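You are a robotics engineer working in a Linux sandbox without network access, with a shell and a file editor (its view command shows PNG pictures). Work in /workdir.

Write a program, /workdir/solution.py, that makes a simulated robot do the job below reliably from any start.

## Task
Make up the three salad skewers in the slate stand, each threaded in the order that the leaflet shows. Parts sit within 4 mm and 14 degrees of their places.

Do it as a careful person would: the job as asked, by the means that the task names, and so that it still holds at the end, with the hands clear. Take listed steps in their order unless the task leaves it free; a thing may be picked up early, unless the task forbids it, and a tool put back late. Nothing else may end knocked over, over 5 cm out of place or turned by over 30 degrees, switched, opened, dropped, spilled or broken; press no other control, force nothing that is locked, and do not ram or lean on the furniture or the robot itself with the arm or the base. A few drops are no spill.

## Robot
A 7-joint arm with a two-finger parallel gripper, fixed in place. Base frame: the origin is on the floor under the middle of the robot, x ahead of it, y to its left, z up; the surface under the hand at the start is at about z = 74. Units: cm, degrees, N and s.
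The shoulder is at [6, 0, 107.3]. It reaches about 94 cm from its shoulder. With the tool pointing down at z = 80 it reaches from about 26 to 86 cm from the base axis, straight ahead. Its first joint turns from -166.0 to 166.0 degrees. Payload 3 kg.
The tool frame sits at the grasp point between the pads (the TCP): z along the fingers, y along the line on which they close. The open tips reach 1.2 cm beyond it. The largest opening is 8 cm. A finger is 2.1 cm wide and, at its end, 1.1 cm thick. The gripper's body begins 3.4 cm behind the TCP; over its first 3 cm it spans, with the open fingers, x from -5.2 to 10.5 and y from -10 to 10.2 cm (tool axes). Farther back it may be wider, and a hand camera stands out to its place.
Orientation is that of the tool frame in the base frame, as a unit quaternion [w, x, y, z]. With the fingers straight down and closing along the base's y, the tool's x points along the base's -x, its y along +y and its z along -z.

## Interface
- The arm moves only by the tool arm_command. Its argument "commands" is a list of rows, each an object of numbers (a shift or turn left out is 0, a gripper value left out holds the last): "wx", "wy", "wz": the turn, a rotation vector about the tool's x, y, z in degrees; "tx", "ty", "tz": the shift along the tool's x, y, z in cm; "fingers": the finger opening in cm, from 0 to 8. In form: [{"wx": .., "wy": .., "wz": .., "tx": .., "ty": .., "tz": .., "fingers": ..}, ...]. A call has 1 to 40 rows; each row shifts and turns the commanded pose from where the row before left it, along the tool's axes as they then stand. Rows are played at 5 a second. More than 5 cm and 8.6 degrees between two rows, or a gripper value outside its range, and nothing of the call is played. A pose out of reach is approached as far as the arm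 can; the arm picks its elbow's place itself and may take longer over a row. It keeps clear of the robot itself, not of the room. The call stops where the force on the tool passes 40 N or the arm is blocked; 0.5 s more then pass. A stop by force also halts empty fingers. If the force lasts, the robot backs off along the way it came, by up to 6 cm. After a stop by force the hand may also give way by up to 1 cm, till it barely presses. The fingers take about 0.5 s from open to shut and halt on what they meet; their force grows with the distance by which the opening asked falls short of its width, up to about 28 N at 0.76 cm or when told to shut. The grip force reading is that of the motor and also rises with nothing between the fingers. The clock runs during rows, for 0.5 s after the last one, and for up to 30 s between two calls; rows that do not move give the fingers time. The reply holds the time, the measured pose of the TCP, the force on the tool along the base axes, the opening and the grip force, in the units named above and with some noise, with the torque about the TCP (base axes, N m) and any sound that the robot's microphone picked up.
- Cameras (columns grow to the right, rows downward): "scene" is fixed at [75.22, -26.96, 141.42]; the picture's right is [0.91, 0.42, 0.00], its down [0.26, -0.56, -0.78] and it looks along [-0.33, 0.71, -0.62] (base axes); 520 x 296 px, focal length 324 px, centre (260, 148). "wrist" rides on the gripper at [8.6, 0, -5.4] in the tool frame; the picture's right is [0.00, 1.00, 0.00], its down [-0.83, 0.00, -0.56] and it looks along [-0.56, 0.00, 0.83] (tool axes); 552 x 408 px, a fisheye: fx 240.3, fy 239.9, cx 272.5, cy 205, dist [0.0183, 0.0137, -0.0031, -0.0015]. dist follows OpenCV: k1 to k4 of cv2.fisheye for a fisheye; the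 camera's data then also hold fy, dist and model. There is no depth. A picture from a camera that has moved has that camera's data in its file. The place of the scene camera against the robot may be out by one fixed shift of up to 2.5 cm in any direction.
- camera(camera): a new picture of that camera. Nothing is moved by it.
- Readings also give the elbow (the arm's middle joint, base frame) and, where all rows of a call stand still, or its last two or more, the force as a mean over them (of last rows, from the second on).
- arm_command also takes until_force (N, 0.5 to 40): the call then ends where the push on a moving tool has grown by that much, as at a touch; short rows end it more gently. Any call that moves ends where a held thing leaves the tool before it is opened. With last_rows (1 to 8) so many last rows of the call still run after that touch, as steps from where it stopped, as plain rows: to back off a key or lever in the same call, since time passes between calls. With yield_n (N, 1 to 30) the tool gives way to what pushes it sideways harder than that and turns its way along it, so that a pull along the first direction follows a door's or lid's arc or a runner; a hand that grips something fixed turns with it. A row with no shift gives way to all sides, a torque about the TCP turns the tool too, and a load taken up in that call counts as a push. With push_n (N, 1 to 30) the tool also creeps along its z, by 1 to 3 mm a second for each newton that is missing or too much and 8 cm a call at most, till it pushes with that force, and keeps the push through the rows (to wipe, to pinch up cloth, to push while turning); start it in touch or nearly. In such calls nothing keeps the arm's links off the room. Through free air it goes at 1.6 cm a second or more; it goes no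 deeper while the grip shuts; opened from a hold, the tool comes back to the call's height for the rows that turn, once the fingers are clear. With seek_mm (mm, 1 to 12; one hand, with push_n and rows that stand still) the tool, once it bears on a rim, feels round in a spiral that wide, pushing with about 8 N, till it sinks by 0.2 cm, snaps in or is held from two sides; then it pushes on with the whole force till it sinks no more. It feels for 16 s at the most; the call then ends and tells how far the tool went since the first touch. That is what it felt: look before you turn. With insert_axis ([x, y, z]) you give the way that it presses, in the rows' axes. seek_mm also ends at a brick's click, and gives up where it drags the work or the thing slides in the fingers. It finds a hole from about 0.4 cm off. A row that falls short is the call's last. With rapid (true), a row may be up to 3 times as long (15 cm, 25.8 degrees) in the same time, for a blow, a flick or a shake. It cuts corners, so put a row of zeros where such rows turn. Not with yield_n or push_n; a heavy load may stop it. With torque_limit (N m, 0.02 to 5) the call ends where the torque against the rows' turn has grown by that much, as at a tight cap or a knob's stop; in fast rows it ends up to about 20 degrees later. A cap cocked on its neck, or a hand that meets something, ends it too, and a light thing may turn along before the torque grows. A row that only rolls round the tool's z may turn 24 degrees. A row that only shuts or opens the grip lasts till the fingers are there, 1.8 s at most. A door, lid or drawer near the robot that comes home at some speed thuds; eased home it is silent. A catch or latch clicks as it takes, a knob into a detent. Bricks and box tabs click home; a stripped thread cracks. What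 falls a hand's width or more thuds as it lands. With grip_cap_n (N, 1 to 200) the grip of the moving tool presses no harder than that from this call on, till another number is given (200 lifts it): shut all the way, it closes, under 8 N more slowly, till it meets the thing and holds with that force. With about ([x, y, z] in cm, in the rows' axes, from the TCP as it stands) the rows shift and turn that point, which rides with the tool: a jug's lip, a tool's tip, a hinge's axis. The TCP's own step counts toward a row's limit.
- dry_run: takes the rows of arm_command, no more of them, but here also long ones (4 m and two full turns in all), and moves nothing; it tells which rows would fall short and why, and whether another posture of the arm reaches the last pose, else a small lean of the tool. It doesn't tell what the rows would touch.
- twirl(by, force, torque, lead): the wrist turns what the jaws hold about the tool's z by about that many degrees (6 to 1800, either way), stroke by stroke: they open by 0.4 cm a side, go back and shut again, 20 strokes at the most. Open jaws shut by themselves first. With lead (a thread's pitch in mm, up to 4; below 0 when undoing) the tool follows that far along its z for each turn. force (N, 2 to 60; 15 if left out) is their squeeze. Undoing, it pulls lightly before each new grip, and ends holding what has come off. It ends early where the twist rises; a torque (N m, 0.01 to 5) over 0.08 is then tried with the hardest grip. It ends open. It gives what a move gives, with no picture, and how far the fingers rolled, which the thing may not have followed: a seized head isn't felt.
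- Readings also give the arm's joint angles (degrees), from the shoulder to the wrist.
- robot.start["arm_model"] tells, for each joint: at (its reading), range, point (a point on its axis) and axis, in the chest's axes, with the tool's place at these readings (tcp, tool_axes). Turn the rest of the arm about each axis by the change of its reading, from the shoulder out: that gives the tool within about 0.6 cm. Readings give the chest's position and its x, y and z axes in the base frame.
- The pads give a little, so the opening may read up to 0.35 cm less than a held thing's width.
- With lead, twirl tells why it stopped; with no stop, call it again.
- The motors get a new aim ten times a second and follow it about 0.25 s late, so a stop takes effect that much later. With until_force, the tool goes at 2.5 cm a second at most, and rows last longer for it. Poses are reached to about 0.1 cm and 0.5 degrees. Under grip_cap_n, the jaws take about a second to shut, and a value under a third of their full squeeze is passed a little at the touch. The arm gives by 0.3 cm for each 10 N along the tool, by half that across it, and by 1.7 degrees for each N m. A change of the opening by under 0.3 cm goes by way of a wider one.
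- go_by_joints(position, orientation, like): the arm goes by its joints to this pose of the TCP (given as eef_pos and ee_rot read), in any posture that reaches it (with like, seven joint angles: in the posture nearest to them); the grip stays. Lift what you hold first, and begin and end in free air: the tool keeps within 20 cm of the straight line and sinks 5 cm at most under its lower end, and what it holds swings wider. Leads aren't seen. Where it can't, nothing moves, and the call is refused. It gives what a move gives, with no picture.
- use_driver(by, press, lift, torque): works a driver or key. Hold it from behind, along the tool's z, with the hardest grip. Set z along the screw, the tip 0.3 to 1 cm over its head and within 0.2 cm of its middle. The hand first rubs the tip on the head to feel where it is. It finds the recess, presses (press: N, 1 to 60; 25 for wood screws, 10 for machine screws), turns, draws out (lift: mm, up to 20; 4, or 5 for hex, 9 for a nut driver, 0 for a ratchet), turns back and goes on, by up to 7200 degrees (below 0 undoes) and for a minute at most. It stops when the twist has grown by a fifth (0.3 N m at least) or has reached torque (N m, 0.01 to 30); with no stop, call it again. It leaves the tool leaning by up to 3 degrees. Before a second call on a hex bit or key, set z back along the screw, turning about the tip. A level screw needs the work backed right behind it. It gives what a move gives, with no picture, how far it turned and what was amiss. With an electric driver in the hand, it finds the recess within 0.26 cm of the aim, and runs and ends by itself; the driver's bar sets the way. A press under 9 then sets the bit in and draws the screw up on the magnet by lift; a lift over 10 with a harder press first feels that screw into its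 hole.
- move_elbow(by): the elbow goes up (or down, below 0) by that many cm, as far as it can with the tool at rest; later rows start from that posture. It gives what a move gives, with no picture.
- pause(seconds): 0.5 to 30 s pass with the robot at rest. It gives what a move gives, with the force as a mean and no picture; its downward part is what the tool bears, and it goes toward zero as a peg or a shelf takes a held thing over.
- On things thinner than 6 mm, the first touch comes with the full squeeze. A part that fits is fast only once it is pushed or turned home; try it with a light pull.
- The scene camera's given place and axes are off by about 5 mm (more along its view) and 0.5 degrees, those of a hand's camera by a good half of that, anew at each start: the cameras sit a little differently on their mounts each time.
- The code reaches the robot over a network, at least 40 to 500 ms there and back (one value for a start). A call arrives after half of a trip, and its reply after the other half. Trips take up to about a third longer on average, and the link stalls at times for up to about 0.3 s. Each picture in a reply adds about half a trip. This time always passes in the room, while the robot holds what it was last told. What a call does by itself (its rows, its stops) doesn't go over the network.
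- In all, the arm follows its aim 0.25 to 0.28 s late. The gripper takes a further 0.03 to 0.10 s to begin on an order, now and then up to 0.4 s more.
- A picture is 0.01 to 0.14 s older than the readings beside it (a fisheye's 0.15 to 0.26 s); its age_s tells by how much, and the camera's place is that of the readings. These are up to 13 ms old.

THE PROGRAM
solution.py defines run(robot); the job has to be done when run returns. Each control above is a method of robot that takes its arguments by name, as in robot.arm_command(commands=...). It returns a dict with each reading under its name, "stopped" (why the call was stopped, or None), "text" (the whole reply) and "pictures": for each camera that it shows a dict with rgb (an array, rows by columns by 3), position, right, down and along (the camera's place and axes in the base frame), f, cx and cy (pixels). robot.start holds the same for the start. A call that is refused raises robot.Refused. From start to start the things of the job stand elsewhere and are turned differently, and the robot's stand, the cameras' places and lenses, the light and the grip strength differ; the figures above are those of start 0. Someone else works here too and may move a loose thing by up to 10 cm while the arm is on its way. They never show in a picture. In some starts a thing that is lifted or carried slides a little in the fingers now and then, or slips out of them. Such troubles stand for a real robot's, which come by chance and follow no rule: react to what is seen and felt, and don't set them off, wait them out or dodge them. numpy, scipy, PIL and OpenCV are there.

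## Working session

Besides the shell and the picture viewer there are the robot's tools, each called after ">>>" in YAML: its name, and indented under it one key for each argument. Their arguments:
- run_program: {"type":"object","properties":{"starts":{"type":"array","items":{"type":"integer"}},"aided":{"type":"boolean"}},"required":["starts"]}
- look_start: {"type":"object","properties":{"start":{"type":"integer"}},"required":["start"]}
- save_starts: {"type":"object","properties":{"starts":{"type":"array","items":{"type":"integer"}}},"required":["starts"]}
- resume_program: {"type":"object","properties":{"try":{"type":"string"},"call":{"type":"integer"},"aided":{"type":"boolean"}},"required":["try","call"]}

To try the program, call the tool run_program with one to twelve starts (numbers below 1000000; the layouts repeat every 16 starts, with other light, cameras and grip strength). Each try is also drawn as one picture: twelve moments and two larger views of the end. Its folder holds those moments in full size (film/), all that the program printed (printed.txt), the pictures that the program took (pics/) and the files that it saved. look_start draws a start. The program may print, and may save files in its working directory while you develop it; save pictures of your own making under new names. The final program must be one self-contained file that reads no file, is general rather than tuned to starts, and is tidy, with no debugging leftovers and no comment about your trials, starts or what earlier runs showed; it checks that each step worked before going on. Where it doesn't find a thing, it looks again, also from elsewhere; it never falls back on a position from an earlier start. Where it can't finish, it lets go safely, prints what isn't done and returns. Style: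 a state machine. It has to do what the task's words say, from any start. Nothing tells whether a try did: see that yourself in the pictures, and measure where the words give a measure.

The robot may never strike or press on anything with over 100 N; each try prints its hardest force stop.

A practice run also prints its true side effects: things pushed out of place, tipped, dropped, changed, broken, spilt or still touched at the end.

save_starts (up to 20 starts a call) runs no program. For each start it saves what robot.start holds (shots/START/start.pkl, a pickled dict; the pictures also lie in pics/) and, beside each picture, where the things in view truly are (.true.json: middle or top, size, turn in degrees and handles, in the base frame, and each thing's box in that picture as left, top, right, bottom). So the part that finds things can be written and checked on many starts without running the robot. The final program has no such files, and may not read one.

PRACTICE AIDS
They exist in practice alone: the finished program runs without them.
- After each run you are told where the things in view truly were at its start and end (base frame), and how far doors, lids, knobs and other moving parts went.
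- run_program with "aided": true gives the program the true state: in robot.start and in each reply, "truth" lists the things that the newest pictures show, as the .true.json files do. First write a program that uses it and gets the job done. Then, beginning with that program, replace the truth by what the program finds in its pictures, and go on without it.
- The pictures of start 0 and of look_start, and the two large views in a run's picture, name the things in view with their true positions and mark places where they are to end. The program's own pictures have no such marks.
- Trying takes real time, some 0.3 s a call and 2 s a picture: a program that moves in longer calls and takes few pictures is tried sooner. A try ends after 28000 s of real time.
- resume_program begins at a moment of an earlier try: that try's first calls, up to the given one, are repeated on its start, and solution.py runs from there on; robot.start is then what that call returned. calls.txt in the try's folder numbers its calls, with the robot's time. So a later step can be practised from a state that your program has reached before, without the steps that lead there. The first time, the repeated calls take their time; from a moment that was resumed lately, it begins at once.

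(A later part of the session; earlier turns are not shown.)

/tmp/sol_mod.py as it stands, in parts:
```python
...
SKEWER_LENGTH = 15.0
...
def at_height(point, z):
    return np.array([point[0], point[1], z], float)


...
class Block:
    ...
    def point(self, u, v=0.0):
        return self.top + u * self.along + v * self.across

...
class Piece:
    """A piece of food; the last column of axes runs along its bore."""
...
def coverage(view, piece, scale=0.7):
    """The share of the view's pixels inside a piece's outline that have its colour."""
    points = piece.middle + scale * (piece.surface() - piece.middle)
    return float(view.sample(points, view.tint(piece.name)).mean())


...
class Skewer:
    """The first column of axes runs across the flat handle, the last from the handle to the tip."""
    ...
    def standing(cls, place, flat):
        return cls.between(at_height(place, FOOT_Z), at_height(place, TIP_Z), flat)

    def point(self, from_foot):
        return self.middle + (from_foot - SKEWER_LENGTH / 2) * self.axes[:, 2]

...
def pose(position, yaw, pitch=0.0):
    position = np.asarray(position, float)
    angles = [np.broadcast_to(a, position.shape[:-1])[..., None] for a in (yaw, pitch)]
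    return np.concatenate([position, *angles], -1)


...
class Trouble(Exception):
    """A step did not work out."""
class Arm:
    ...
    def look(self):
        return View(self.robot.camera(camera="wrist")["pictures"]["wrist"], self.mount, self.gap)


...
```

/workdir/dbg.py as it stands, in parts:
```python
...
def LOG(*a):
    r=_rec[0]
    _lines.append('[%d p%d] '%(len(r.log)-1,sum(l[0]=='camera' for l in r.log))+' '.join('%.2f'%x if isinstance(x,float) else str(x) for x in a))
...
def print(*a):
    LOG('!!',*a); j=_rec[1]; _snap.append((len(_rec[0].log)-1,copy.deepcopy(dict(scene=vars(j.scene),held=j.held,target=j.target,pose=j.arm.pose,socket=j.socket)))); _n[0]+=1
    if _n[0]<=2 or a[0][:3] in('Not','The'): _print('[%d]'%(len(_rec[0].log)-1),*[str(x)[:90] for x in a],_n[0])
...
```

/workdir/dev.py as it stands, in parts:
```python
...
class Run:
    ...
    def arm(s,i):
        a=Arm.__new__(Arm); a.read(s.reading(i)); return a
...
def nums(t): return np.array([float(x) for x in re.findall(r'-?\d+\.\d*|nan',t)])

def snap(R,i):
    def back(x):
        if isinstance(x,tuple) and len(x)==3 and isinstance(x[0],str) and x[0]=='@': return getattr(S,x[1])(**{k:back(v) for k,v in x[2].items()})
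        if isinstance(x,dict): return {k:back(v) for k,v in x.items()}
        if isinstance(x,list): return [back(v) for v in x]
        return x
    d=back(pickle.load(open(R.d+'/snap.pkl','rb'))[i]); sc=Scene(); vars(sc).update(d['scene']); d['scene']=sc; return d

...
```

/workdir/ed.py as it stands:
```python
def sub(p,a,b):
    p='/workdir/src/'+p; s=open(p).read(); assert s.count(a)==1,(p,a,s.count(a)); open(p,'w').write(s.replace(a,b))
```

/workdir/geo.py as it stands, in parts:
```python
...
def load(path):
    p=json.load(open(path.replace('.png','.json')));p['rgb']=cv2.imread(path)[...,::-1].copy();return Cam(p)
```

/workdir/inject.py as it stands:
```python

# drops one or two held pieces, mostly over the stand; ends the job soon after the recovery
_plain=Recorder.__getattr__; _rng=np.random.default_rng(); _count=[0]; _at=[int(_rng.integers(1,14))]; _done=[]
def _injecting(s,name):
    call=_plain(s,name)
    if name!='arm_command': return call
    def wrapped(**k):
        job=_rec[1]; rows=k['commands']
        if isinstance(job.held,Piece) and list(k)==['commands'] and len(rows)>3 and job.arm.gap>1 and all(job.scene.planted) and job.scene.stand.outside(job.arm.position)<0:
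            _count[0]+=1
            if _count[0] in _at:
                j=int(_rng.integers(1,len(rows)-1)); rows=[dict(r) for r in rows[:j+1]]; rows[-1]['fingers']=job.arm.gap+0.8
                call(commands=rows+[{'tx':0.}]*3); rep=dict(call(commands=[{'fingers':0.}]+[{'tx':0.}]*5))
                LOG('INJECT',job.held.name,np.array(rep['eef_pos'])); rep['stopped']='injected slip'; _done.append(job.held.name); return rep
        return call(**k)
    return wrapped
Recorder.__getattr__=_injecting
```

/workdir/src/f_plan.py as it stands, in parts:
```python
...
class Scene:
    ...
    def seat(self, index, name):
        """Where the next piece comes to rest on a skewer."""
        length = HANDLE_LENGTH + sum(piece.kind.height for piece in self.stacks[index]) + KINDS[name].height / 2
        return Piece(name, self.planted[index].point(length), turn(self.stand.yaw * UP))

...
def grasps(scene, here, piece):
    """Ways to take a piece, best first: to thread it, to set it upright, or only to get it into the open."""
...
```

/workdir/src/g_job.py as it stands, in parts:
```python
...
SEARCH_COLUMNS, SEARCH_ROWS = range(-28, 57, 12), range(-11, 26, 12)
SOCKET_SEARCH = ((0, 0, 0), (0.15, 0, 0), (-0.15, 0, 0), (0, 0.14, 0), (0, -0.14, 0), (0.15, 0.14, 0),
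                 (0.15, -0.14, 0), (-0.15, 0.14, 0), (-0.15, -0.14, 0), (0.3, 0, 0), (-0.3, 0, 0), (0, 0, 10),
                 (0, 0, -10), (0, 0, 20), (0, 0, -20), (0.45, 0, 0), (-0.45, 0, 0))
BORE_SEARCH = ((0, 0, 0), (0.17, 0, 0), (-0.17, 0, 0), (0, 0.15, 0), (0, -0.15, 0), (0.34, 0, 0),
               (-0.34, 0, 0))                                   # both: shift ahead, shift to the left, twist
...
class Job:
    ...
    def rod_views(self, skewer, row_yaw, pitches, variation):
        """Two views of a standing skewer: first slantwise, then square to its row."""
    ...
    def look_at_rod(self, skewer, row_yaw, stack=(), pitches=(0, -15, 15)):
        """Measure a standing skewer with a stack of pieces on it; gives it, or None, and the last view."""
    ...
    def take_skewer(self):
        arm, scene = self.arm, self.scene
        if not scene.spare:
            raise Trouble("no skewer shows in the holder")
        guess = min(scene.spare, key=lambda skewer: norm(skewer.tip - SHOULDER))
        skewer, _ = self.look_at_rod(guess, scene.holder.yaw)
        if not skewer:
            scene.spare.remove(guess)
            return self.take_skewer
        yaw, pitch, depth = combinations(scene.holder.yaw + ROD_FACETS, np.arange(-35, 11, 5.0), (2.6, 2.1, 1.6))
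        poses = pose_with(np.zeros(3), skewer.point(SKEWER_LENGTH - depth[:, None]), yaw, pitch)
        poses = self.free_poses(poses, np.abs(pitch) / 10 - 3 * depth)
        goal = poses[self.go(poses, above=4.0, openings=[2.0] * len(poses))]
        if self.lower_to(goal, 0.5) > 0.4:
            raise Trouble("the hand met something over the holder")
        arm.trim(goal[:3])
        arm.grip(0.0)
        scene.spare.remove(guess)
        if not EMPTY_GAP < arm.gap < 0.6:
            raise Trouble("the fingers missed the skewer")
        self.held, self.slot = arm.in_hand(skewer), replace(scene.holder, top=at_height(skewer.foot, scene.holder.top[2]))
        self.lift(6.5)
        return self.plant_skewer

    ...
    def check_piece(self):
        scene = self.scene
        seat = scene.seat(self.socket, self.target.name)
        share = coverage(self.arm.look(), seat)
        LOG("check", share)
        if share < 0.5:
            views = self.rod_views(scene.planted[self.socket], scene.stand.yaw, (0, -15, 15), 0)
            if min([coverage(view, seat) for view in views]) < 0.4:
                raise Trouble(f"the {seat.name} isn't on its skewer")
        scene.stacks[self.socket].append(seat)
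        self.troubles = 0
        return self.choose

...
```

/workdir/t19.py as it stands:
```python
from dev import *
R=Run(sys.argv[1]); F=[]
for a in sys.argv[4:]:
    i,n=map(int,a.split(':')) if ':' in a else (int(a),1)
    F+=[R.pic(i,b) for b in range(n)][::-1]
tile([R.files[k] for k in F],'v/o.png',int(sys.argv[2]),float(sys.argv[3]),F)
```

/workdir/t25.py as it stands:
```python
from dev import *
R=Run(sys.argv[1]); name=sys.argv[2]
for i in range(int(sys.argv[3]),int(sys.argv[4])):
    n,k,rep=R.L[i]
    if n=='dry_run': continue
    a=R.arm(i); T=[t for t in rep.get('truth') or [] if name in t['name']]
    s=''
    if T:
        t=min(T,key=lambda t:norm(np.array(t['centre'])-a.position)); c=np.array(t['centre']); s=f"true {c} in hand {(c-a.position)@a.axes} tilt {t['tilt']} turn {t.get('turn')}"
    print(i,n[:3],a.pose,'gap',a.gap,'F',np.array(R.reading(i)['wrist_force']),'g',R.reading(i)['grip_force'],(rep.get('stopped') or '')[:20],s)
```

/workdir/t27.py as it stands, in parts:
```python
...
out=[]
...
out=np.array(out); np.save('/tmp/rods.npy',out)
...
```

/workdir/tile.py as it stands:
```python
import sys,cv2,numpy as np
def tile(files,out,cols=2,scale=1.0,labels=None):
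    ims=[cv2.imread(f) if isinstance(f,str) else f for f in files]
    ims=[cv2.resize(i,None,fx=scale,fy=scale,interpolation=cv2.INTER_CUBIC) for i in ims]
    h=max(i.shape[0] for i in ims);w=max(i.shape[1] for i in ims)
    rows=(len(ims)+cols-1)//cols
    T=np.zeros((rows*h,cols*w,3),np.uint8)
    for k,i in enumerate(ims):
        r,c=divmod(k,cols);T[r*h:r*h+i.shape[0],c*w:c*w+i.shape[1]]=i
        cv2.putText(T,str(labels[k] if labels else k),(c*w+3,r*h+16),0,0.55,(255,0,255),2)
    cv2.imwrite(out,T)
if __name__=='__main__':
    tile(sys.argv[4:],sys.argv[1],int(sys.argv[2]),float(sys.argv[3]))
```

```bash
cd /workdir && python t25.py '039_start405' skewer 186 218 | cut -c1-230; python t19.py 039_start405 3 1.0 212:3; grep -h ' skewer \[' runs/03[45]*/dbg.txt runs/039*/dbg.txt | grep -v '!!' | awk '{$1="";$2="";print}' | cut -c1-70 | head -120 | paste - - | column -t -s $'\t' | head -64
```

```text
186 arm [52.94 35.   79.63 45.21 -4.96] gap 3.24 F [ 0.3 -0.8  0.4] g 8.6  true [ 9.2 76.  82.5] in hand [ 1.93 59.94 -2.37] tilt 0 turn None
187 arm [53.06 35.08 76.63 45.21 -4.96] gap 3.24 F [ 0.1 -1.3  0.8] g 8.5 stopped in row 12: t true [ 9.2 76.  82.5] in hand [ 2.33 59.99 -5.35] tilt 0 turn None
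188 arm [53.06 35.08 76.62 45.21 -4.96] gap 4.73 F [1.2 0.2 0.7] g 0.2  true [ 9.2 76.  82.5] in hand [ 2.33 59.99 -5.36] tilt 0 turn None
189 arm [53.14 34.94 80.58 45.18 -4.47] gap 4.73 F [0.1 0.2 0. ] g 0.1  true [ 9.2 76.  82.5] in hand [ 1.99 60.11 -1.77] tilt 0 turn None
191 arm [ 1.87 72.7  94.54 65.6  -0.25] gap 8.0 F [0.5 0.3 0.5] g 0.0  true [ 1.5 71.5 82.5] in hand [ 1.19 -0.16 12.05] tilt 0 turn None
192 cam [ 1.87 72.7  94.54 65.6  -0.25] gap 8.0 F [0.5 0.3 0.5] g 0.0  true [ 1.5 71.5 82.5] in hand [ 1.19 -0.16 12.05] tilt 0 turn None
194 arm [  0.65  72.57  94.43 120.67  -0.2 ] gap 8.0 F [ 0.2 -0.1  0. ] g 0.1  true [ 1.5 71.5 82.5] in hand [ 1.31 -0.16 11.93] tilt 0 turn None
195 cam [  0.65  72.57  94.43 120.67  -0.2 ] gap 8.0 F [ 0.2 -0.1  0. ] g 0.1  true [ 1.5 71.5 82.5] in hand [ 1.31 -0.16 11.93] tilt 0 turn None
197 arm [ 1.3  71.56 91.66 41.94 -0.02] gap 3.22 F [-0.6 -0.2  0.2] g 0.1  true [ 1.5 71.5 82.5] in hand [-0.11 -0.22  9.16] tilt 0 turn None
198 arm [ 1.48 71.31 91.61 41.94 -0.02] gap 2.0 F [0.2 0.5 0.4] g 0.0  true [ 1.5 71.5 82.5] in hand [-0.15  0.09  9.11] tilt 0 turn None
199 arm [ 1.48 71.4  91.5  41.94 -0.07] gap 2.0 F [-0.3  0.2  0. ] g 0.1  true [ 1.5 71.5 82.5] in hand [-0.09  0.04  9.  ] tilt 0 turn None
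200 arm [ 1.36 71.37 87.43 41.94 -0.02] gap 2.0 F [0.5 0.9 0.1] g 0.2  true [ 1.5 71.5 82.5] in hand [-0.19 -0.02  4.93] tilt 0 turn None
201 arm [ 1.49 71.38 87.42 41.94 -0.07] gap 2.0 F [0.2 0.3 0.6] g 0.1  true [ 1.5 71.5 82.5] in hand [-0.09  0.07  4.92] tilt 0 turn None
202 arm [ 1.45 71.49 87.32 41.94 -0.07] gap 2.0 F [ 0.  -0.4 -0.6] g 0.0  true [ 1.5 71.5 82.5] in hand [-0.05 -0.04  4.82] tilt 0 turn None
203 arm [ 1.46 71.32 87.44 41.94 -0.02] gap 2.0 F [ 0.8 -0.7  0.4] g 0.0  true [ 1.5 71.5 82.5] in hand [-0.15  0.09  4.94] tilt 0 turn None
204 arm [ 1.45 71.41 87.28 41.94 -0.07] gap 2.0 F [0.2 0.8 0.5] g 0.0  true [ 1.5 71.5 82.5] in hand [-0.1   0.02  4.78] tilt 0 turn None
205 arm [ 1.47 71.35 87.47 41.94 -0.07] gap 2.0 F [0.  0.  0.3] g 0.1  true [ 1.5 71.5 82.5] in hand [-0.13  0.08  4.97] tilt 0 turn None
206 arm [ 1.46 71.44 87.44 41.94 -0.07] gap 2.0 F [-0.4  0.1  0.7] g 0.1  true [ 1.5 71.5 82.5] in hand [-0.08  0.01  4.94] tilt 0 turn None
207 arm [ 1.35 71.46 87.32 41.94 -0.07] gap 2.0 F [-0.7  0.  -0.4] g 0.0  true [ 1.5 71.5 82.5] in hand [-0.14 -0.08  4.82] tilt 0 turn None
208 arm [ 1.36 71.45 87.32 41.94 -0.07] gap 0.2 F [-0.1  0.1  0.4] g 38.0  true [ 1.4 71.5 82.5] in hand [-0.07 -0.    4.82] tilt 0 turn None
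209 arm [ 1.31 71.34 93.85 41.94 -0.07] gap 0.2 F [-0.1 -0.4  0.1] g 38.5  true [ 1.4 71.4 89. ] in hand [-0.11 -0.03  4.85] tilt 0 turn None
211 arm [ 15.43  61.79  95.74 146.76   0.36] gap 0.2 F [ 0.2  1.2 -0.3] g 37.9  true [15.3 61.9 90.9] in hand [-0.14 -0.02  4.84] tilt 1 turn None
212 cam [ 15.43  61.79  95.74 146.76   0.36] gap 0.2 F [ 0.2  1.2 -0.3] g 37.9  true [15.3 61.9 90.9] in hand [-0.14 -0.02  4.84] tilt 1 turn None
213 arm [ 15.34  61.95  92.72 146.76   0.36] gap 0.2 F [ 1.   0.3 -0.6] g 37.9  true [15.2 62.  87.9] in hand [-0.11  0.04  4.82] tilt 1 turn None
214 arm [ 15.36  61.86  92.62 146.76   0.36] gap 0.2 F [-0.3 -0.4  0.1] g 37.8  true [15.2 61.9 87.8] in hand [-0.13  0.06  4.82] tilt 1 turn None
215 arm [ 15.22  61.91  89.74 146.76   0.36] gap 0.2 F [-0.3  0.8 -0.4] g 38.2 stopped in row 19: t true [15.1 62.  84.9] in hand [-0.12 -0.01  4.84] tilt 1 turn None
216 arm [ 15.27  61.95  89.74 146.76   0.36] gap 0.2 F [-0.8 -0.1  1.5] g 38.1 stopped in row 2: th true [15.1 62.  84.9] in hand [-0.14  0.05  4.84] tilt 1 turn None
217 arm [ 15.31  61.86  92.6  146.76   0.36] gap 0.2 F [-0.4 -0.4  0.5] g 37.7  true [15.2 61.9 87.7] in hand [-0.08  0.03  4.9 ] tilt 1 turn Nonebash: column: command not found
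```

View /workdir/v/o.png

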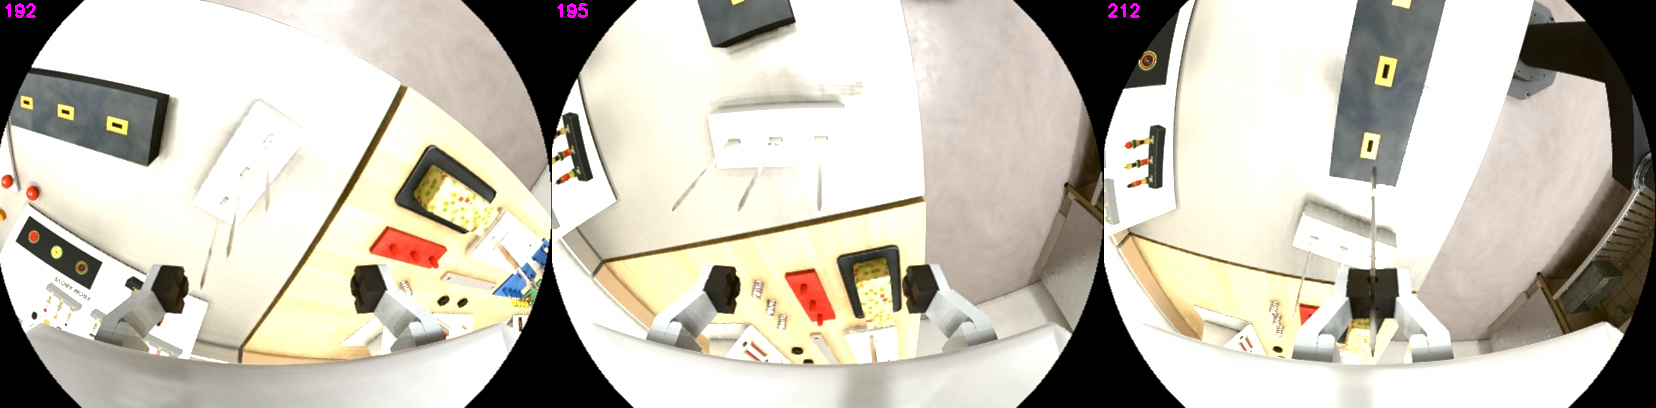

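```bash
cd /workdir && cat > t66.py <<'E'
from dev import *
rows=[]
for d in sorted(glob.glob('runs/03[459]_*')):
    R=Run(d); out=[]
    for n,(i,l) in enumerate(R.lines):
        if l.startswith('skewer'):
            v=nums(l); hops=0
            for j,m in R.lines[n+1:]:
                if m.startswith('feel'): hops+=1
                else: break
            out.append('(%5.2f %5.2f|%5.2f p%3.0f h%d)'%(v[0],v[1],v[4],R.arm(i).pose[4],hops))
    print(d[5:],' '.join(out[:5]))
T=[t['tilt'] for d in glob.glob('runs/033_*')+glob.glob('runs/039_*') for t in pickle.load(open(d+'/log.pkl','rb'))[0][2].get('truth') or [] if t['name']=='steel skewer']
print(collections.Counter(T))
E
python t66.py
```

```text
034_start100 (-0.01 -0.01| 0.05 p  0 h1) ( 0.10  0.08| 0.00 p  0 h4) ( 2.09  0.03| 0.03 p 10 h1)
034_start104 (-0.01  0.05| 0.08 p  0 h1) ( 0.03 -0.02| 0.07 p -0 h3) (-0.05  0.04| 0.08 p  0 h1)
034_start111 ( 0.07  0.03| 0.04 p -0 h3) (-0.07  0.04| 0.07 p -0 h1) (-0.04  0.03| 0.05 p -0 h1)
034_start114 (-0.02  0.01|-0.04 p -0 h3) ( 0.05 -0.01|-0.06 p -0 h1) ( 0.03 -0.10|-0.10 p -0 h1)
034_start115 ( 0.05 -0.07| 0.04 p  0 h1) ( 0.97  0.05|-0.02 p  4 h3) (-3.16  0.01| 0.03 p-15 h1)
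034_start225 (-0.03  0.00| 0.13 p  0 h1) ( 2.33 -0.03| 0.13 p 10 h1) (-4.17 -0.03| 0.09 p-20 h1)
034_start235 ( 0.05 -0.03| 0.14 p -0 h1)
034_start239 (-0.01 -0.04|-0.02 p -0 h2) ( 0.01  0.09|-0.04 p -0 h2) (-0.01  0.05|-0.04 p -0 h1)
034_start270 ( 0.05 -0.04|-0.10 p  0 h1) (-0.01  0.01|-0.09 p -0 h1) ( 0.10  0.03|-0.11 p  0 h1)
034_start273 (-0.12  0.02| 0.13 p -1 h2) ( 1.01  0.01| 0.12 p  5 h3) (-4.23  0.02| 0.09 p-20 h1)
034_start294 ( 0.08 -0.01|-0.08 p  0 h1) (-0.04 -0.07|-0.08 p  0 h2) ( 1.97  0.01|-0.08 p  9 h2)
034_start316 ( 0.01  0.03|-0.09 p -0 h1) ( 0.01  0.07|-0.13 p -0 h1) ( 1.03 -0.02|-0.13 p  5 h2)
035_start235 (-0.07 -0.06| 0.14 p -1 h1) (-0.13 -0.07| 0.13 p -0 h1) ( 1.04 -0.01| 0.10 p  5 h1)
035_start400 ( 0.15 -0.15| 0.04 p  0 h3) (-0.11  0.00| 0.07 p  0 h1) (-0.05  0.09| 0.08 p -0 h3)
035_start401 (-0.04  0.06| 0.01 p  0 h1) ( 2.20 -0.01| 0.03 p 10 h1) (-4.12 -0.16|-0.01 p-19 h9)
035_start402 (-0.14 -0.02|-0.08 p -1 h1) ( 0.02 -0.11|-0.10 p -0 h2) (-0.08  0.07|-0.03 p -1 h6)
035_start403 ( 0.05  0.00|-0.04 p  0 h1) ( 1.03  0.05| 0.00 p  4 h2) (-3.18 -0.04| 0.09 p-15 h2)
035_start404 (-0.00  0.03| 0.02 p -0 h1) (-0.05  0.04|-0.00 p -0 h1) ( 2.05  0.09|-0.00 p 10 h2)
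035_start405 ( 0.04  0.14| 0.09 p  0 h2) ( 0.17  0.23| 0.06 p  1 h4) (-0.03 -0.14| 0.13 p  0 h1)
035_start406 (-0.16  0.04| 0.09 p -0 h2) (-0.06  0.03| 0.05 p -0 h2) ( 2.17  0.11|-0.00 p 10 h1)
035_start407 ( 0.05  0.04| 0.13 p -0 h1) ( 0.04 -0.00| 0.06 p  0 h1) ( 0.06  0.09| 0.02 p  0 h1)
035_start408 (-0.23 -0.02| 0.06 p -1 h1) ( 0.17 -0.06| 0.04 p  1 h1) (-0.26  0.16|-0.04 p -1 h6)
035_start409 (-0.02  0.02|-0.16 p -0 h1) ( 0.03  0.01|-0.12 p  0 h2) ( 0.88  0.03| 0.12 p  4 h7)
035_start410 (-0.01 -0.03|-0.07 p  0 h1) ( 0.08  0.07|-0.07 p -0 h1) ( 1.08 -0.05|-0.06 p  6 h1)
039_start405 ( 0.11 -0.28| 0.05 p  0 h17) ( 0.11 -0.23| 0.02 p  1 h17) ( 0.12 -0.21|-0.01 p  0 h1) ( 0.12 -0.26| 0.04 p  1 h17) ( 0.13 -0.22|-0.01 p  1 h8)
039_start411 (-0.03  0.03| 0.11 p  0 h1) ( 0.04 -0.02| 0.07 p  0 h1) ( 1.19  0.05| 0.10 p  5 h1) ( 1.32  0.16|-0.04 p  5 h1)
039_start412 ( 0.24  0.03|-0.03 p  1 h3) ( 0.08  0.03|-0.03 p  0 h3) ( 1.00  0.00|-0.05 p  5 h1)
039_start413 ( 0.07  0.04| 0.00 p  0 h3) ( 0.07 -0.06|-0.05 p -0 h1) ( 1.00  0.04|-0.03 p  5 h17) ( 1.00  0.01|-0.02 p  5 h2)
039_start414 ( 0.07  0.04| 0.08 p  0 h1) ( 0.13 -0.01| 0.02 p  0 h2) ( 0.90  0.03|-0.06 p  5 h1)
039_start415 ( 0.04  0.02| 0.07 p  0 h1) (-0.05 -0.03| 0.06 p -0 h1) ( 0.02 -0.03| 0.02 p  0 h1)
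039_start416 ( 0.01 -0.01| 0.05 p  0 h1) (-0.00 -0.09| 0.08 p -0 h1) (-0.07  0.10| 0.04 p  0 h3) (-0.08  0.16| 0.01 p -0 h2)
039_start417 ( 0.00 -0.00|-0.06 p -0 h1) ( 2.17 -0.02|-0.06 p  9 h1) (-4.20 -0.03|-0.08 p-19 h1)
Counter({0: 60})
```

```bash
cd /workdir && grep -n -E 'skewer|feel|slide' runs/039_start413/dbg.txt | sed -n 6,32p | cut -c1-100; python t25.py '039_start413' skewer 118 145 | cut -c1-230; python t25.py '039_start413' skewer 250 275 | cut -c1-230; python - <<'E'
from dev import *
R=Run('039_start413'); print(R.stand.top,R.stand.yaw,[R.stand.point(k*8) for k in(-1,0,1)])
E
```

```text
7:[112 p25] feel 0.00 0.00 0.00 2.30 2.36
8:[137 p30] skewer [ 1.    0.04 12.35] [ 0.   -0.03  0.  ] [ 0.   -0.03  0.  ]
9:[141 p30] feel 0.00 0.00 0.00 0.05 2.36
10:[149 p30] feel 0.15 0.00 0.00 0.05 2.36
11:[154 p30] feel -0.15 0.00 0.00 0.03 2.36
12:[165 p30] feel 0.00 0.14 0.00 -0.05 2.36
13:[169 p30] feel 0.00 -0.14 0.00 0.02 2.36
14:[176 p30] feel 0.15 0.14 0.00 0.15 2.36
15:[181 p30] feel 0.15 -0.14 0.00 0.04 2.36
16:[185 p30] feel -0.15 0.14 0.00 0.07 2.36
17:[196 p30] feel -0.15 -0.14 0.00 0.00 2.36
18:[205 p30] feel 0.30 0.00 0.00 0.09 2.36
19:[216 p30] feel -0.30 0.00 0.00 -0.04 2.36
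20:[220 p30] feel 0.00 0.00 10.00 0.00 2.36
21:[226 p30] feel 0.00 0.00 -10.00 -0.08 2.36
22:[231 p30] feel 0.00 0.00 20.00 -0.07 2.36
23:[236 p30] feel 0.00 0.00 -20.00 -0.05 2.36
24:[240 p30] feel 0.45 0.00 0.00 -0.05 2.36
25:[251 p30] feel -0.45 0.00 0.00 -0.07 2.36
26:[252 p30] !! plant_skewer: the handle doesn't find its slot
27:[258 p30] slide 0.02
28:[262 p31] skewer [ 1.    0.01 12.37] [ 0.   -0.02  0.  ] [ 0.   -0.02  0.  ]
29:[265 p31] feel 0.00 0.00 0.00 0.00 2.36
30:[270 p31] feel 0.15 0.00 0.00 2.39 2.36
37:[324 p43] feel 0.00 0.00 0.00 3.79 3.70
44:[358 p51] !! check_piece: the carrot isn't on its skewer
119 arm [25.82 54.13 94.49 44.82 -0.19] gap 8.0 F [-0.5 -1.  -0.3] g 0.0  true [24.7 53.  82.5] in hand [ 1.55  0.02 12.  ] tilt 0 turn None
120 cam [25.82 54.13 94.49 44.82 -0.19] gap 8.0 F [-0.5 -1.  -0.3] g 0.0  true [24.7 53.  82.5] in hand [ 1.55  0.02 12.  ] tilt 0 turn None
122 arm [21.17 78.01 94.75 94.4  15.29] gap 8.0 F [0.5 0.8 0.4] g 0.0  true [21.3 77.6 82.5] in hand [ 3.63 -0.08 11.71] tilt 0 turn None
123 cam [21.17 78.01 94.75 94.4  15.29] gap 8.0 F [0.5 0.8 0.4] g 0.0  true [21.3 77.6 82.5] in hand [ 3.63 -0.08 11.71] tilt 0 turn None
125 arm [ 20.9   77.66  94.75 149.34  15.03] gap 8.0 F [-0.5  0.6  0. ] g 0.0  true [21.3 77.6 82.5] in hand [ 3.54 -0.14 11.73] tilt 0 turn None
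126 cam [ 20.9   77.66  94.75 149.34  15.03] gap 8.0 F [-0.5  0.6  0. ] g 0.0  true [21.3 77.6 82.5] in hand [ 3.54 -0.14 11.73] tilt 0 turn None
127 mov [ 20.97  77.62  94.73 149.35  15.25] gap 8.0 F [ 0.3  0.1 -0.6] g 0.2  true [21.3 77.6 82.5] in hand [ 3.5  -0.15 11.72] tilt 0 turn None
129 arm [21.14 77.68 91.43 70.84  4.71] gap 3.13 F [-0.4 -1.1 -0.7] g 0.0  true [21.3 77.6 82.5] in hand [ 0.76 -0.16  8.9 ] tilt 0 turn None
130 arm [21.36 77.61 91.37 70.85  4.86] gap 2.01 F [-0.9  0.4 -0.3] g 0.1  true [21.3 77.6 82.5] in hand [0.78 0.07 8.84] tilt 0 turn None
131 arm [21.41 77.55 87.49 70.94  4.77] gap 2.01 F [-0.1 -0.9  0.6] g 0.0  true [21.3 77.6 82.5] in hand [0.4  0.12 4.97] tilt 0 turn None
132 arm [21.3  77.64 87.4  70.94  4.77] gap 2.01 F [0.9 0.1 0.8] g 0.0  true [21.3 77.6 82.5] in hand [ 0.45 -0.01  4.88] tilt 0 turn None
133 arm [21.21 77.65 87.39 70.84  4.8 ] gap 0.23 F [-0.3  0.3  0.1] g 31.4  true [21.2 77.6 82.5] in hand [0.46 0.01 4.87] tilt 0 turn None
134 arm [21.24 77.78 93.93 70.94  4.77] gap 0.23 F [ 0.1  0.8 -0.8] g 31.0  true [21.2 77.7 89. ] in hand [0.5  0.01 4.91] tilt 0 turn None
136 arm [ 30.32  47.22  95.73 146.26   4.72] gap 0.23 F [-0.1  0.2  0.9] g 30.9  true [30.4 47.2 90.9] in hand [ 0.47 -0.05  4.81] tilt 0 turn None
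137 cam [ 30.32  47.22  95.73 146.26   4.72] gap 0.23 F [-0.1  0.2  0.9] g 30.9  true [30.4 47.2 90.9] in hand [ 0.47 -0.05  4.81] tilt 0 turn None
138 arm [ 30.5   47.37  92.76 146.12   4.56] gap 0.23 F [-0.1 -0.3 -0.6] g 31.3  true [30.6 47.3 87.9] in hand [0.51 0.04 4.83] tilt 0 turn None
139 arm [ 30.39  47.37  92.76 146.12   4.56] gap 0.23 F [0.7 0.1 0.5] g 31.0  true [30.5 47.3 87.9] in hand [0.52 0.03 4.83] tilt 0 turn None
140 arm [ 30.25  47.5   89.72 146.12   4.56] gap 0.23 F [-0.1 -0.3  0.9] g 30.6 stopped in row 19: t true [30.3 47.5 84.8] in hand [0.43 0.01 4.9 ] tilt 0 turn None
141 arm [ 30.26  47.5   89.71 146.24   4.63] gap 0.23 F [-0.7 -0.3  0.1] g 30.8 stopped in row 2: th true [30.3 47.5 84.8] in hand [0.43 0.   4.89] tilt 0 turn None
142 arm [ 30.27  47.55  92.68 146.15   4.86] gap 0.23 F [-0.4  0.4  0.5] g 31.3  true [30.3 47.5 87.8] in hand [0.47 0.01 4.86] tilt 0 turn None
143 arm [ 30.25  47.45  92.79 146.25   4.32] gap 0.23 F [-0.3  0.1  0.6] g 31.0  true [30.3 47.4 87.9] in hand [0.44 0.01 4.87] tilt 0 turn None
144 arm [ 30.33  47.59  92.81 146.14   4.35] gap 0.23 F [ 0.3  0.4 -0.3] g 30.9  true [30.4 47.5 87.9] in hand [0.48 0.05 4.89] tilt 0 turn None
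250 arm [ 30.75  47.16  89.78 146.39   4.71] gap 0.23 F [ 0.4 -0.1  0.6] g 31.2 stopped in row 19: t true [30.9 47.1 84.9] in hand [ 0.56 -0.02  4.85] tilt 1 turn None
251 arm [ 30.76  47.13  89.79 146.39   4.71] gap 0.23 F [0.1 0.5 0.2] g 31.1 stopped in row 3: th true [30.9 47.  84.9] in hand [0.59 0.04 4.86] tilt 1 turn None
252 arm [ 30.72  47.13  92.69 146.4    4.36] gap 0.23 F [-0.3 -0.2 -0.1] g 30.5  true [30.8 47.  87.8] in hand [0.51 0.04 4.87] tilt 1 turn None
253 arm [ 30.72  47.13  92.69 146.4    4.36] gap 0.23 F [-0.2 -0.2 -0.2] g 30.5  true [30.8 47.  87.8] in hand [0.51 0.04 4.87] tilt 1 turn None
254 arm [ 30.71  47.28  94.15 146.4    4.36] gap 0.23 F [ 0.  -0.5 -0.2] g 31.0  true [30.8 47.2 89.3] in hand [ 0.49 -0.    4.83] tilt 1 turn None
256 arm [ 31.88  48.79  95.6  146.39   4.71] gap 0.23 F [ 0.4 -0.4  0.5] g 30.7  true [32.  48.7 90.7] in hand [0.55 0.02 4.87] tilt 1 turn None
257 arm [ 31.74  48.79  89.78 146.39   4.71] gap 0.23 F [-0.1 -0.6 -0.7] g 30.9 stopped in row 36: t true [31.9 48.7 84.9] in hand [ 0.58 -0.    4.85] tilt 1 turn None
258 arm [ 31.75  48.8   89.77 146.39   4.71] gap 0.23 F [0.2 0.5 1.2] g 31.3 stopped in row 2: th true [31.9 48.7 84.9] in hand [0.58 0.01 4.84] tilt 1 turn None
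259 arm [ 31.65  48.75  95.65 146.39   4.71] gap 0.23 F [0.1 0.  0. ] g 31.4  true [31.8 48.7 90.8] in hand [ 0.55 -0.03  4.82] tilt 1 turn None
261 arm [ 30.42  47.53  95.75 146.39   4.71] gap 0.23 F [-0.6 -0.2 -0.6] g 31.1  true [30.5 47.5 90.8] in hand [ 0.49 -0.01  4.93] tilt 1 turn None
262 cam [ 30.42  47.53  95.75 146.39   4.71] gap 0.23 F [-0.6 -0.2 -0.6] g 31.1  true [30.5 47.5 90.8] in hand [ 0.49 -0.01  4.93] tilt 1 turn None
263 arm [ 30.42  47.33  92.76 146.39   4.71] gap 0.23 F [-0.6  0.5  0.2] g 31.4  true [30.5 47.3 87.9] in hand [ 0.48 -0.01  4.84] tilt 1 turn None
264 arm [ 30.47  47.39  89.77 146.39   4.71] gap 0.23 F [0.2 0.3 0.4] g 30.8 stopped in row 20: t true [30.6 47.3 84.9] in hand [0.56 0.01 4.84] tilt 1 turn None
265 arm [ 30.45  47.4   89.76 146.39   4.71] gap 0.23 F [-0.9  0.2 -0.4] g 30.8 stopped in row 2: th true [30.6 47.3 84.9] in hand [0.58 0.01 4.83] tilt 1 turn None
266 arm [ 30.45  47.4   92.82 146.41   4.32] gap 0.23 F [ 0.3 -1.1  0. ] g 31.3  true [30.6 47.3 87.9] in hand [ 0.55 -0.03  4.89] tilt 1 turn None
267 arm [ 30.29  47.39  92.79 146.36   5.12] gap 0.23 F [-0.3 -0.1  0.5] g 30.8  true [30.4 47.3 87.9] in hand [0.58 0.   4.86] tilt 0 turn None
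268 arm [ 30.4   47.48  92.77 146.36   5.12] gap 0.23 F [0.6 0.  0.4] g 30.3  true [30.5 47.4 87.9] in hand [0.56 0.   4.84] tilt 0 turn None
269 arm [ 30.3   47.58  87.75 146.37   4.94] gap 0.23 F [ 0.5 -1.2 -0.8] g 30.9 stopped in row 31: t true [30.4 47.5 82.9] in hand [ 0.54 -0.01  4.82] tilt 1 turn None
270 arm [ 30.3   47.55  87.38 146.37   4.97] gap 0.23 F [ 0.5 -0.8 -0.1] g 31.4  true [30.4 47.5 82.5] in hand [ 0.53 -0.03  4.85] tilt 1 turn None
271 arm [ 30.3   47.6   87.4  146.37   4.97] gap 2.52 F [ 0.5 -1.3  0. ] g 0.1  true [30.4 47.4 82.5] in hand [0.62 0.1  4.87] tilt 0 turn None
272 arm [ 30.17  47.61  92.4  146.36   5.01] gap 2.52 F [-0.3  0.1  0.4] g 0.1  true [30.4 47.4 82.5] in hand [1.17 0.03 9.84] tilt 0 turn None
274 arm [30.21 48.8  94.57 99.9   0.07] gap 8.0 F [-0.2 -0.1  0.6] g 0.0  true [30.4 47.4 82.5] in hand [ 1.43  0.07 12.07] tilt 0 turn None
[24.75 53.07 77.36] -45.03367455481032 [array([19.1 , 58.73, 77.36]), array([24.75, 53.07, 77.36]), array([30.41, 47.41, 77.36])]
```

```bash
cd /workdir && cat t63.py; python t25.py '039_start416' skewer 160 190 | cut -c1-230; python t25.py '039_start411' skewer 145 165 | cut -c1-230
```

```text
import glob,re,numpy as np,sys
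def nums(t): return np.array([float(x) for x in re.findall(r'-?\d+\.\d*|nan',t)])
for d in sorted(glob.glob('runs/0*')):
    if int(d[5:8])<int(sys.argv[1]) or d[5:8]=='033': continue
    try: L=[l.split('] ',1)[1].strip() for l in open(d+'/dbg.txt') if l.startswith('[')]
    except: continue
    sl=[];sk=[];n=0
    for i,l in enumerate(L):
        if l.startswith('rod') and 'held' in l:
            v=nums(l); n+=1
            if abs(v[8])>0.18: sl.append((n,round(v[8],2)))
        if l.startswith('skewer'):
            j=i+1; h=[]
            while j<len(L) and L[j].startswith('feel'): h.append(nums(L[j])[3]); j+=1
            if h: sk.append('%d:%.2f'%(len(h),h[-1]))
    print(d[5:],n,' '.join(sk),sl, sum('!!' in l for l in L)-1)
160 arm [ 37.25  47.47  92.73 146.28  -0.41] gap 0.21 F [ 0.3 -0.4  0.6] g 23.8  true [37.3 47.5 86.5] in hand [-0.02 -0.03  6.23] tilt 1 turn None
161 arm [ 37.25  47.46  92.71 146.28  -0.44] gap 0.21 F [ 0.1 -0.5 -1.4] g 24.0  true [37.3 47.5 86.5] in hand [-0.03 -0.05  6.21] tilt 1 turn None
162 arm [ 37.37  47.6   92.79 146.28  -0.44] gap 0.21 F [ 0.1 -0.4  0.3] g 24.4  true [37.4 47.6 86.6] in hand [-0.02 -0.    6.19] tilt 1 turn None
163 arm [ 37.28  47.59  92.79 146.28  -0.41] gap 0.21 F [ 0.6  0.2 -0.1] g 24.4  true [37.3 47.6 86.6] in hand [-0.03  0.01  6.19] tilt 1 turn None
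164 arm [ 37.36  47.47  92.79 146.28  -0.33] gap 0.21 F [ 0.2  0.3 -0.2] g 24.0  true [37.4 47.5 86.6] in hand [-0.02 -0.04  6.19] tilt 1 turn None
165 arm [ 37.28  47.51  92.77 146.28  -0.44] gap 0.21 F [-0.3 -0.6 -0.2] g 24.0  true [37.3 47.5 86.6] in hand [-0.03  0.01  6.17] tilt 1 turn None
166 arm [ 37.32  47.57  88.74 146.28  -0.15] gap 0.21 F [0.1 0.  0.8] g 23.7 stopped in row 26: t true [37.4 47.5 82.5] in hand [0.09 0.04 6.24] tilt 1 turn None
167 arm [ 37.32  47.57  88.74 146.28  -0.15] gap 0.21 F [-0.1 -0.1  0.2] g 23.9 stopped in row 3: th true [37.4 47.5 82.5] in hand [0.09 0.04 6.24] tilt 1 turn None
168 arm [ 37.28  47.54  92.79 146.28  -0.23] gap 0.21 F [ 0.4 -1.  -1.2] g 24.2  true [37.4 47.6 86.6] in hand [ 0.04 -0.07  6.19] tilt 1 turn None
169 arm [ 37.6   47.4   92.75 146.28   0.04] gap 0.21 F [ 0.5  0.2 -1. ] g 23.7  true [37.6 47.4 86.5] in hand [ 0.   -0.03  6.25] tilt 1 turn None
170 arm [ 37.69  47.41  92.74 146.28   0.04] gap 0.21 F [-0.2 -0.1 -0.6] g 23.3  true [37.7 47.4 86.5] in hand [ 0.02 -0.02  6.24] tilt 1 turn None
171 arm [ 37.7   47.39  91.1  146.28   0.04] gap 0.21 F [-0.3 -0.1 -0.2] g 24.2 stopped in row 11: t true [37.7 47.3 84.9] in hand [0.05 0.05 6.2 ] tilt 1 turn None
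172 arm [ 37.7   47.4   91.1  146.28   0.04] gap 0.21 F [ 0.2 -0.7  0.7] g 24.2 stopped in row 3: th true [37.7 47.3 84.9] in hand [0.06 0.06 6.2 ] tilt 1 turn None
173 arm [ 37.73  47.38  92.7  146.28   0.04] gap 0.21 F [-0.3  0.1  0.4] g 24.5  true [37.7 47.3 86.5] in hand [0.02 0.06 6.2 ] tilt 1 turn None
174 arm [ 37.73  47.38  92.69 146.28   0.04] gap 0.21 F [ 0.2 -0.1 -0.6] g 23.7  true [37.7 47.4 86.5] in hand [-0.03 -0.03  6.19] tilt 1 turn None
175 arm [ 37.73  47.4   94.09 146.28   0.04] gap 0.21 F [-0.2  0.6 -0.6] g 24.0  true [37.7 47.3 87.9] in hand [0.04 0.07 6.19] tilt 1 turn None
177 arm [ 38.97  48.86  95.74 146.28  -0.47] gap 0.21 F [ 0.4 -0.4  0.1] g 24.9  true [39.  48.8 89.5] in hand [0.01 0.04 6.24] tilt 2 turn None
178 arm [ 38.96  48.88  91.12 146.28  -0.51] gap 0.21 F [ 0.2  0.2 -0.9] g 24.0 stopped in row 29: t true [39.  48.8 84.9] in hand [0.02 0.03 6.22] tilt 2 turn None
179 arm [ 38.96  48.89  91.12 146.28  -0.51] gap 0.21 F [-0.2  0.   0.1] g 24.3 stopped in row 3: th true [39.  48.8 84.9] in hand [0.03 0.04 6.22] tilt 2 turn None
180 arm [ 38.98  48.86  95.68 146.28  -0.51] gap 0.21 F [ 0.5 -0.9  0.2] g 24.2  true [39.1 48.8 89.5] in hand [ 0.08 -0.03  6.18] tilt 2 turn None
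182 arm [ 37.46  47.51  97.1  146.28  -0.15] gap 0.21 F [ 0.8 -0.6 -0.3] g 24.4  true [37.5 47.5 90.9] in hand [0.02 0.02 6.2 ] tilt 1 turn None
183 cam [ 37.46  47.51  97.1  146.28  -0.15] gap 0.21 F [ 0.8 -0.6 -0.3] g 24.4  true [37.5 47.5 90.9] in hand [0.02 0.02 6.2 ] tilt 1 turn None
184 arm [ 37.52  47.43  94.17 146.28  -0.15] gap 0.21 F [-1.1 -0.2 -0.3] g 24.2  true [37.6 47.4 87.9] in hand [0.07 0.01 6.27] tilt 1 turn None
185 arm [ 37.51  47.39  91.12 146.28  -0.15] gap 0.21 F [ 0.6 -1.4  0.8] g 23.9 stopped in row 20: t true [37.6 47.4 84.9] in hand [ 0.05 -0.03  6.22] tilt 1 turn None
186 arm [ 37.52  47.4   91.12 146.28  -0.15] gap 0.21 F [-0.3  0.   0.6] g 24.2 stopped in row 2: th true [37.6 47.4 84.9] in hand [ 0.05 -0.01  6.22] tilt 1 turn None
187 arm [ 37.53  47.38  94.15 146.28   0.01] gap 0.21 F [0.4 0.9 0.2] g 24.0  true [37.5 47.3 87.9] in hand [0.02 0.04 6.25] tilt 1 turn None
188 arm [ 37.42  47.6   94.14 146.28  -0.15] gap 0.21 F [ 0.1 -0.2 -0.4] g 23.6  true [37.5 47.6 87.9] in hand [ 0.05 -0.01  6.24] tilt 1 turn None
189 arm [ 37.33  47.5   94.13 146.28  -0.15] gap 0.21 F [-0.7  0.6 -0.2] g 24.3  true [37.4 47.5 87.9] in hand [ 0.04 -0.01  6.23] tilt 1 turn None
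145 arm [ 37.42  54.34  95.59 124.11   5.48] gap 0.21 F [ 0.5  0.4 -0.1] g 22.4  true [37.4 54.4 89.4] in hand [ 0.53 -0.04  6.17] tilt 1 turn None
146 cam [ 37.42  54.34  95.59 124.11   5.48] gap 0.21 F [ 0.5  0.4 -0.1] g 22.4  true [37.4 54.4 89.4] in hand [ 0.53 -0.04  6.17] tilt 1 turn None
147 arm [ 37.54  54.39  92.84 124.09   5.19] gap 0.21 F [ 0.4  0.  -0.4] g 22.6  true [37.5 54.4 86.6] in hand [0.53 0.05 6.22] tilt 1 turn None
148 arm [ 37.4   54.51  92.58 124.09   5.19] gap 0.21 F [ 0.4  0.6 -0.2] g 21.7  true [37.4 54.6 86.4] in hand [ 0.48 -0.03  6.16] tilt 1 turn None
149 arm [ 37.58  54.44  92.72 124.08   5.34] gap 0.21 F [-0.8  0.8 -0.1] g 22.0  true [37.6 54.5 86.5] in hand [ 0.54 -0.02  6.2 ] tilt 1 turn None
150 arm [ 37.57  54.53  92.6  124.09   5.19] gap 0.21 F [0.4 0.1 0.8] g 21.9  true [37.5 54.6 86.4] in hand [0.46 0.04 6.18] tilt 1 turn None
151 arm [ 37.43  54.33  92.75 124.08   5.34] gap 0.21 F [ 0.4  0.3 -0.3] g 22.2  true [37.4 54.4 86.5] in hand [0.51 0.02 6.23] tilt 1 turn None
152 arm [ 37.41  54.44  92.72 124.09   5.19] gap 0.21 F [0.2 0.1 0.4] g 21.9  true [37.4 54.5 86.5] in hand [ 0.51 -0.    6.2 ] tilt 1 turn None
153 arm [ 37.51  54.46  92.73 124.09   5.19] gap 0.21 F [-0.4  0.1 -0.9] g 21.8  true [37.5 54.5 86.5] in hand [0.52 0.01 6.21] tilt 1 turn None
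154 arm [ 37.65  54.73  91.12 124.09   5.19] gap 0.21 F [-1.4 -0.4  0.5] g 22.0 stopped in row 11: t true [37.6 54.8 84.9] in hand [0.48 0.03 6.2 ] tilt 0 turn None
155 arm [ 37.65  54.73  91.12 124.09   5.19] gap 0.21 F [-0.5  0.6  0.9] g 21.5 stopped in row 2: th true [37.6 54.8 84.9] in hand [0.48 0.03 6.2 ] tilt 0 turn None
156 arm [ 37.6   54.65  92.76 124.11   5.33] gap 0.21 F [-0.8 -0.5 -0.4] g 21.9  true [37.5 54.7 86.5] in hand [0.48 0.03 6.24] tilt 1 turn None
157 arm [ 37.6   54.65  92.76 124.11   5.33] gap 0.21 F [-0.2 -0.4  0. ] g 22.1  true [37.5 54.7 86.5] in hand [0.48 0.03 6.24] tilt 1 turn None
158 arm [ 37.57  54.63  93.99 124.11   5.33] gap 0.21 F [-0.1 -0.1  0. ] g 22.2  true [37.5 54.7 87.8] in hand [ 0.48 -0.01  6.17] tilt 1 turn None
160 arm [ 38.87  55.91  95.72 124.09   5.19] gap 0.21 F [ 0.1 -0.5 -0.3] g 21.7  true [38.9 55.9 89.5] in hand [0.59 0.01 6.19] tilt 0 turn None
161 arm [ 39.06  55.73  91.14 124.09   5.19] gap 0.21 F [0.  0.7 0.2] g 21.7 stopped in row 28: t true [39.  55.8 84.9] in hand [0.47 0.04 6.22] tilt 0 turn None
162 arm [ 39.02  55.74  91.14 124.09   5.03] gap 0.21 F [ 0.6  0.1 -0.1] g 21.6 stopped in row 3: th true [39.  55.8 84.9] in hand [0.49 0.   6.22] tilt 0 turn None
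163 arm [ 38.89  55.71  95.71 123.74   5.33] gap 0.21 F [0.  0.7 0.1] g 22.0  true [38.9 55.7 89.5] in hand [ 0.59 -0.    6.18] tilt 0 turn None
```

```bash
cd /workdir
python - <<'E'
from ed import sub
sub('g_job.py','''        skewer, _ = self.look_at_rod(guess, scene.holder.yaw)
        if not skewer:
            scene.spare.remove(guess)
            return self.take_skewer
''','''        seen, _ = self.look_at_rod(guess, scene.holder.yaw)
        if not seen:
            scene.spare.remove(guess)
            return self.take_skewer
        skewer = Skewer.standing(seen.point(SKEWER_LENGTH - 3.5), scene.holder.along)    # the pads will set it upright
''')
sub('g_job.py','''        share = coverage(self.arm.look(), seat)
        LOG("check", share)
        if share < 0.5:
            views = self.rod_views(scene.planted[self.socket], scene.stand.yaw, (0, -15, 15), 0)
            if min([coverage(view, seat) for view in views]) < 0.4:
                raise Trouble(f"the {seat.name} isn't on its skewer")
''','''        shares = [coverage(self.arm.look(), seat)]
        if shares[0] < 0.5 or self.troubles:
            views = self.rod_views(scene.planted[self.socket], scene.stand.yaw, (0, -15, 15), 0)
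            shares += [coverage(view, seat) for view in views]
        LOG("check", np.array(shares))
        if min(shares[-2:]) < 0.45:
            raise Trouble(f"the {seat.name} isn't on its skewer")
''')
sub('g_job.py','''SOCKET_SEARCH = ((0, 0, 0), (0.15, 0, 0), (-0.15, 0, 0), (0, 0.14, 0), (0, -0.14, 0), (0.15, 0.14, 0),
                 (0.15, -0.14, 0), (-0.15, 0.14, 0), (-0.15, -0.14, 0), (0.3, 0, 0), (-0.3, 0, 0), (0, 0, 10),
                 (0, 0, -10), (0, 0, 20), (0, 0, -20), (0.45, 0, 0), (-0.45, 0, 0))
''','''SOCKET_SEARCH = ((0, 0, 0), (0.15, 0, 0), (-0.15, 0, 0), (0, 0.14, 0), (0, -0.14, 0), (0, 0, 0), (0.15, 0.14, 0),
                 (0.15, -0.14, 0), (-0.15, 0.14, 0), (-0.15, -0.14, 0), (0.3, 0, 0), (-0.3, 0, 0), (0, 0.28, 0),
                 (0, -0.28, 0), (0, 0, 10), (0, 0, -10), (0, 0, 20), (0, 0, -20), (0.45, 0, 0), (-0.45, 0, 0))
''')
E
cat > t67.py <<'E'
from dev import *
import time
for run,i in (('039_start413',492),('039_start414',769)):
    R=Run(run); d=snap(R,i); sc=d['scene']; p=d['target']
    print(run,p.name,p.middle,'tilt',p.tilt,'uv',(p.middle-sc.stand.top)@sc.stand.along,(p.middle-sc.stand.top)@sc.stand.across)
    for lo,hi in((-50,31),(-75,51)):
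        S.PITCHES=np.arange(lo,hi,5.0); t=time.time()
        G=grasps(sc,d['pose'],p); print(lo,hi,len(G),round(time.time()-t,1),[ (g.pose[3:],g.put_pitch) for g in G[:4]])
# synthetic: upright carrot anywhere on the stand
R=Run('039_start413'); d=snap(R,492); sc=d['scene']; sc.loose=[]
for lo,hi in((-50,31),(-75,51)):
    S.PITCHES=np.arange(lo,hi,5.0)
    for v in (3,1.7,0,-1.7,-3):
        print(lo,v,''.join('%2d'%min(len(grasps(sc,d['pose'],Piece('carrot',at_height(sc.stand.point(u,v),77.95)))),1) for u in (-11,-8,-6,-4,-2,0,2,4,6,8,11)))
E
time python t67.py; for s in 411 415 417; do grep -A7 INJECT runs/039_start$s/dbg.txt | cut -c1-160; done
```

```text
Still running in the background as job /tmp/bash_jobs.1000/9d3539730ee6 (pid 5830).
```

```bash
cat /tmp/bash_jobs.1000/9d3539730ee6/stdout /tmp/bash_jobs.1000/9d3539730ee6/stderr; sleep 120; cat /tmp/bash_jobs.1000/9d3539730ee6/stdout; ps aux | grep t67 | head
```

```text
agent     5858  0.0  0.0   4320  2652 ?        S    20:14   0:00 grep t67
```

```bash
kill -- -$(cat /tmp/bash_jobs.1000/9d3539730ee6/pid); cd /workdir && sed -i '/^# synthetic/,$d' t67.py && time timeout 500 python -u t67.py; for s in 411 415 417; do grep -A7 INJECT runs/039_start$s/dbg.txt | cut -c1-160; done
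```

```text
039_start413 carrot [26.18 54.17 78.05] tilt 5.598568198963992e-06 uv 0.23218457379668253 1.7830230480441003
-50 31 0 9.1 []
-75 51 0 10.9 []
039_start414 olive [57.01 27.77 78.46] tilt 0.00011292427376990478 uv 7.3315658761213305 2.0377251248627393
-50 31 0 16.1 []
-75 51 0 20.7 []
[310 p63] INJECT tomato [33.56 60.02 94.64]
[310 p63] !! thread: a move was stopped: injected slip
[313 p64] check 0.00
[319 p66] !! check_piece: the tomato isn't on its skewer
[347 p75] survey [('cuc', 0.02), ('cuc', 0.03), ('car', 0.03), ('car', 0.03), ('tom', 0.04), ('oli', 0.04), ('oli', 0.08), ('oli', 0.09), ('tom', 0.1), ('che', 
[361 p79] piece tomato [68.11 20.17 75.29] 66.12 4 0.99
[363 p79] grasp [ 68.42  19.92  75.79 140.33  20.  ] 3.79 -46.12
[370 p80] put [ 52.93  42.13  76.84  90.   -46.12]
[333 p64] INJECT cheese [ 8.42 55.   93.01]
[333 p64] !! thread: a move was stopped: injected slip
[337 p65] check 1.00
[350 p69] piece tomato [55.22 13.42 75.29] 65.78 4 1.07
[353 p69] grasp [ 54.99  13.69  75.82 -49.83  15.  ] 3.80 -50.00
[360 p70] put [ 40.81  39.88  76.92 -45.   -50.  ]
[371 p72] piece tomato [40.39 39.94 76.35] 0.00 2 2.00
[373 p72] grasp [40.4  39.96 76.65 45.   -5.  ] 3.80 nan
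[321 p70] INJECT olive [26.94 58.13 92.81]
[321 p70] !! thread: a move was stopped: injected slip
[325 p71] check 0.17
[331 p73] !! check_piece: the olive isn't on its skewer
[359 p82] survey [('cuc', 0.03), ('tom', 0.03), ('cuc', 0.04), ('car', 0.04), ('tom', 0.04), ('car', 0.04), ('oli', 0.05), ('oli', 0.11), ('che', 0.18), ('oli',
[365 p84] piece olive [49.05 58.11 76.25] 0.00 2 2.00
[367 p84] grasp [ 49.02  58.11  76.65 180.    -5.  ] 3.10 nan
[378 p87] rod [-0.32 -0.27 12.63] held [-0.16  0.    0.43] [-0.    0.04  0.03] [ 0.   -0.   -0.01]
real	0m58.169s
user	0m57.685s
sys	0m0.529s
```

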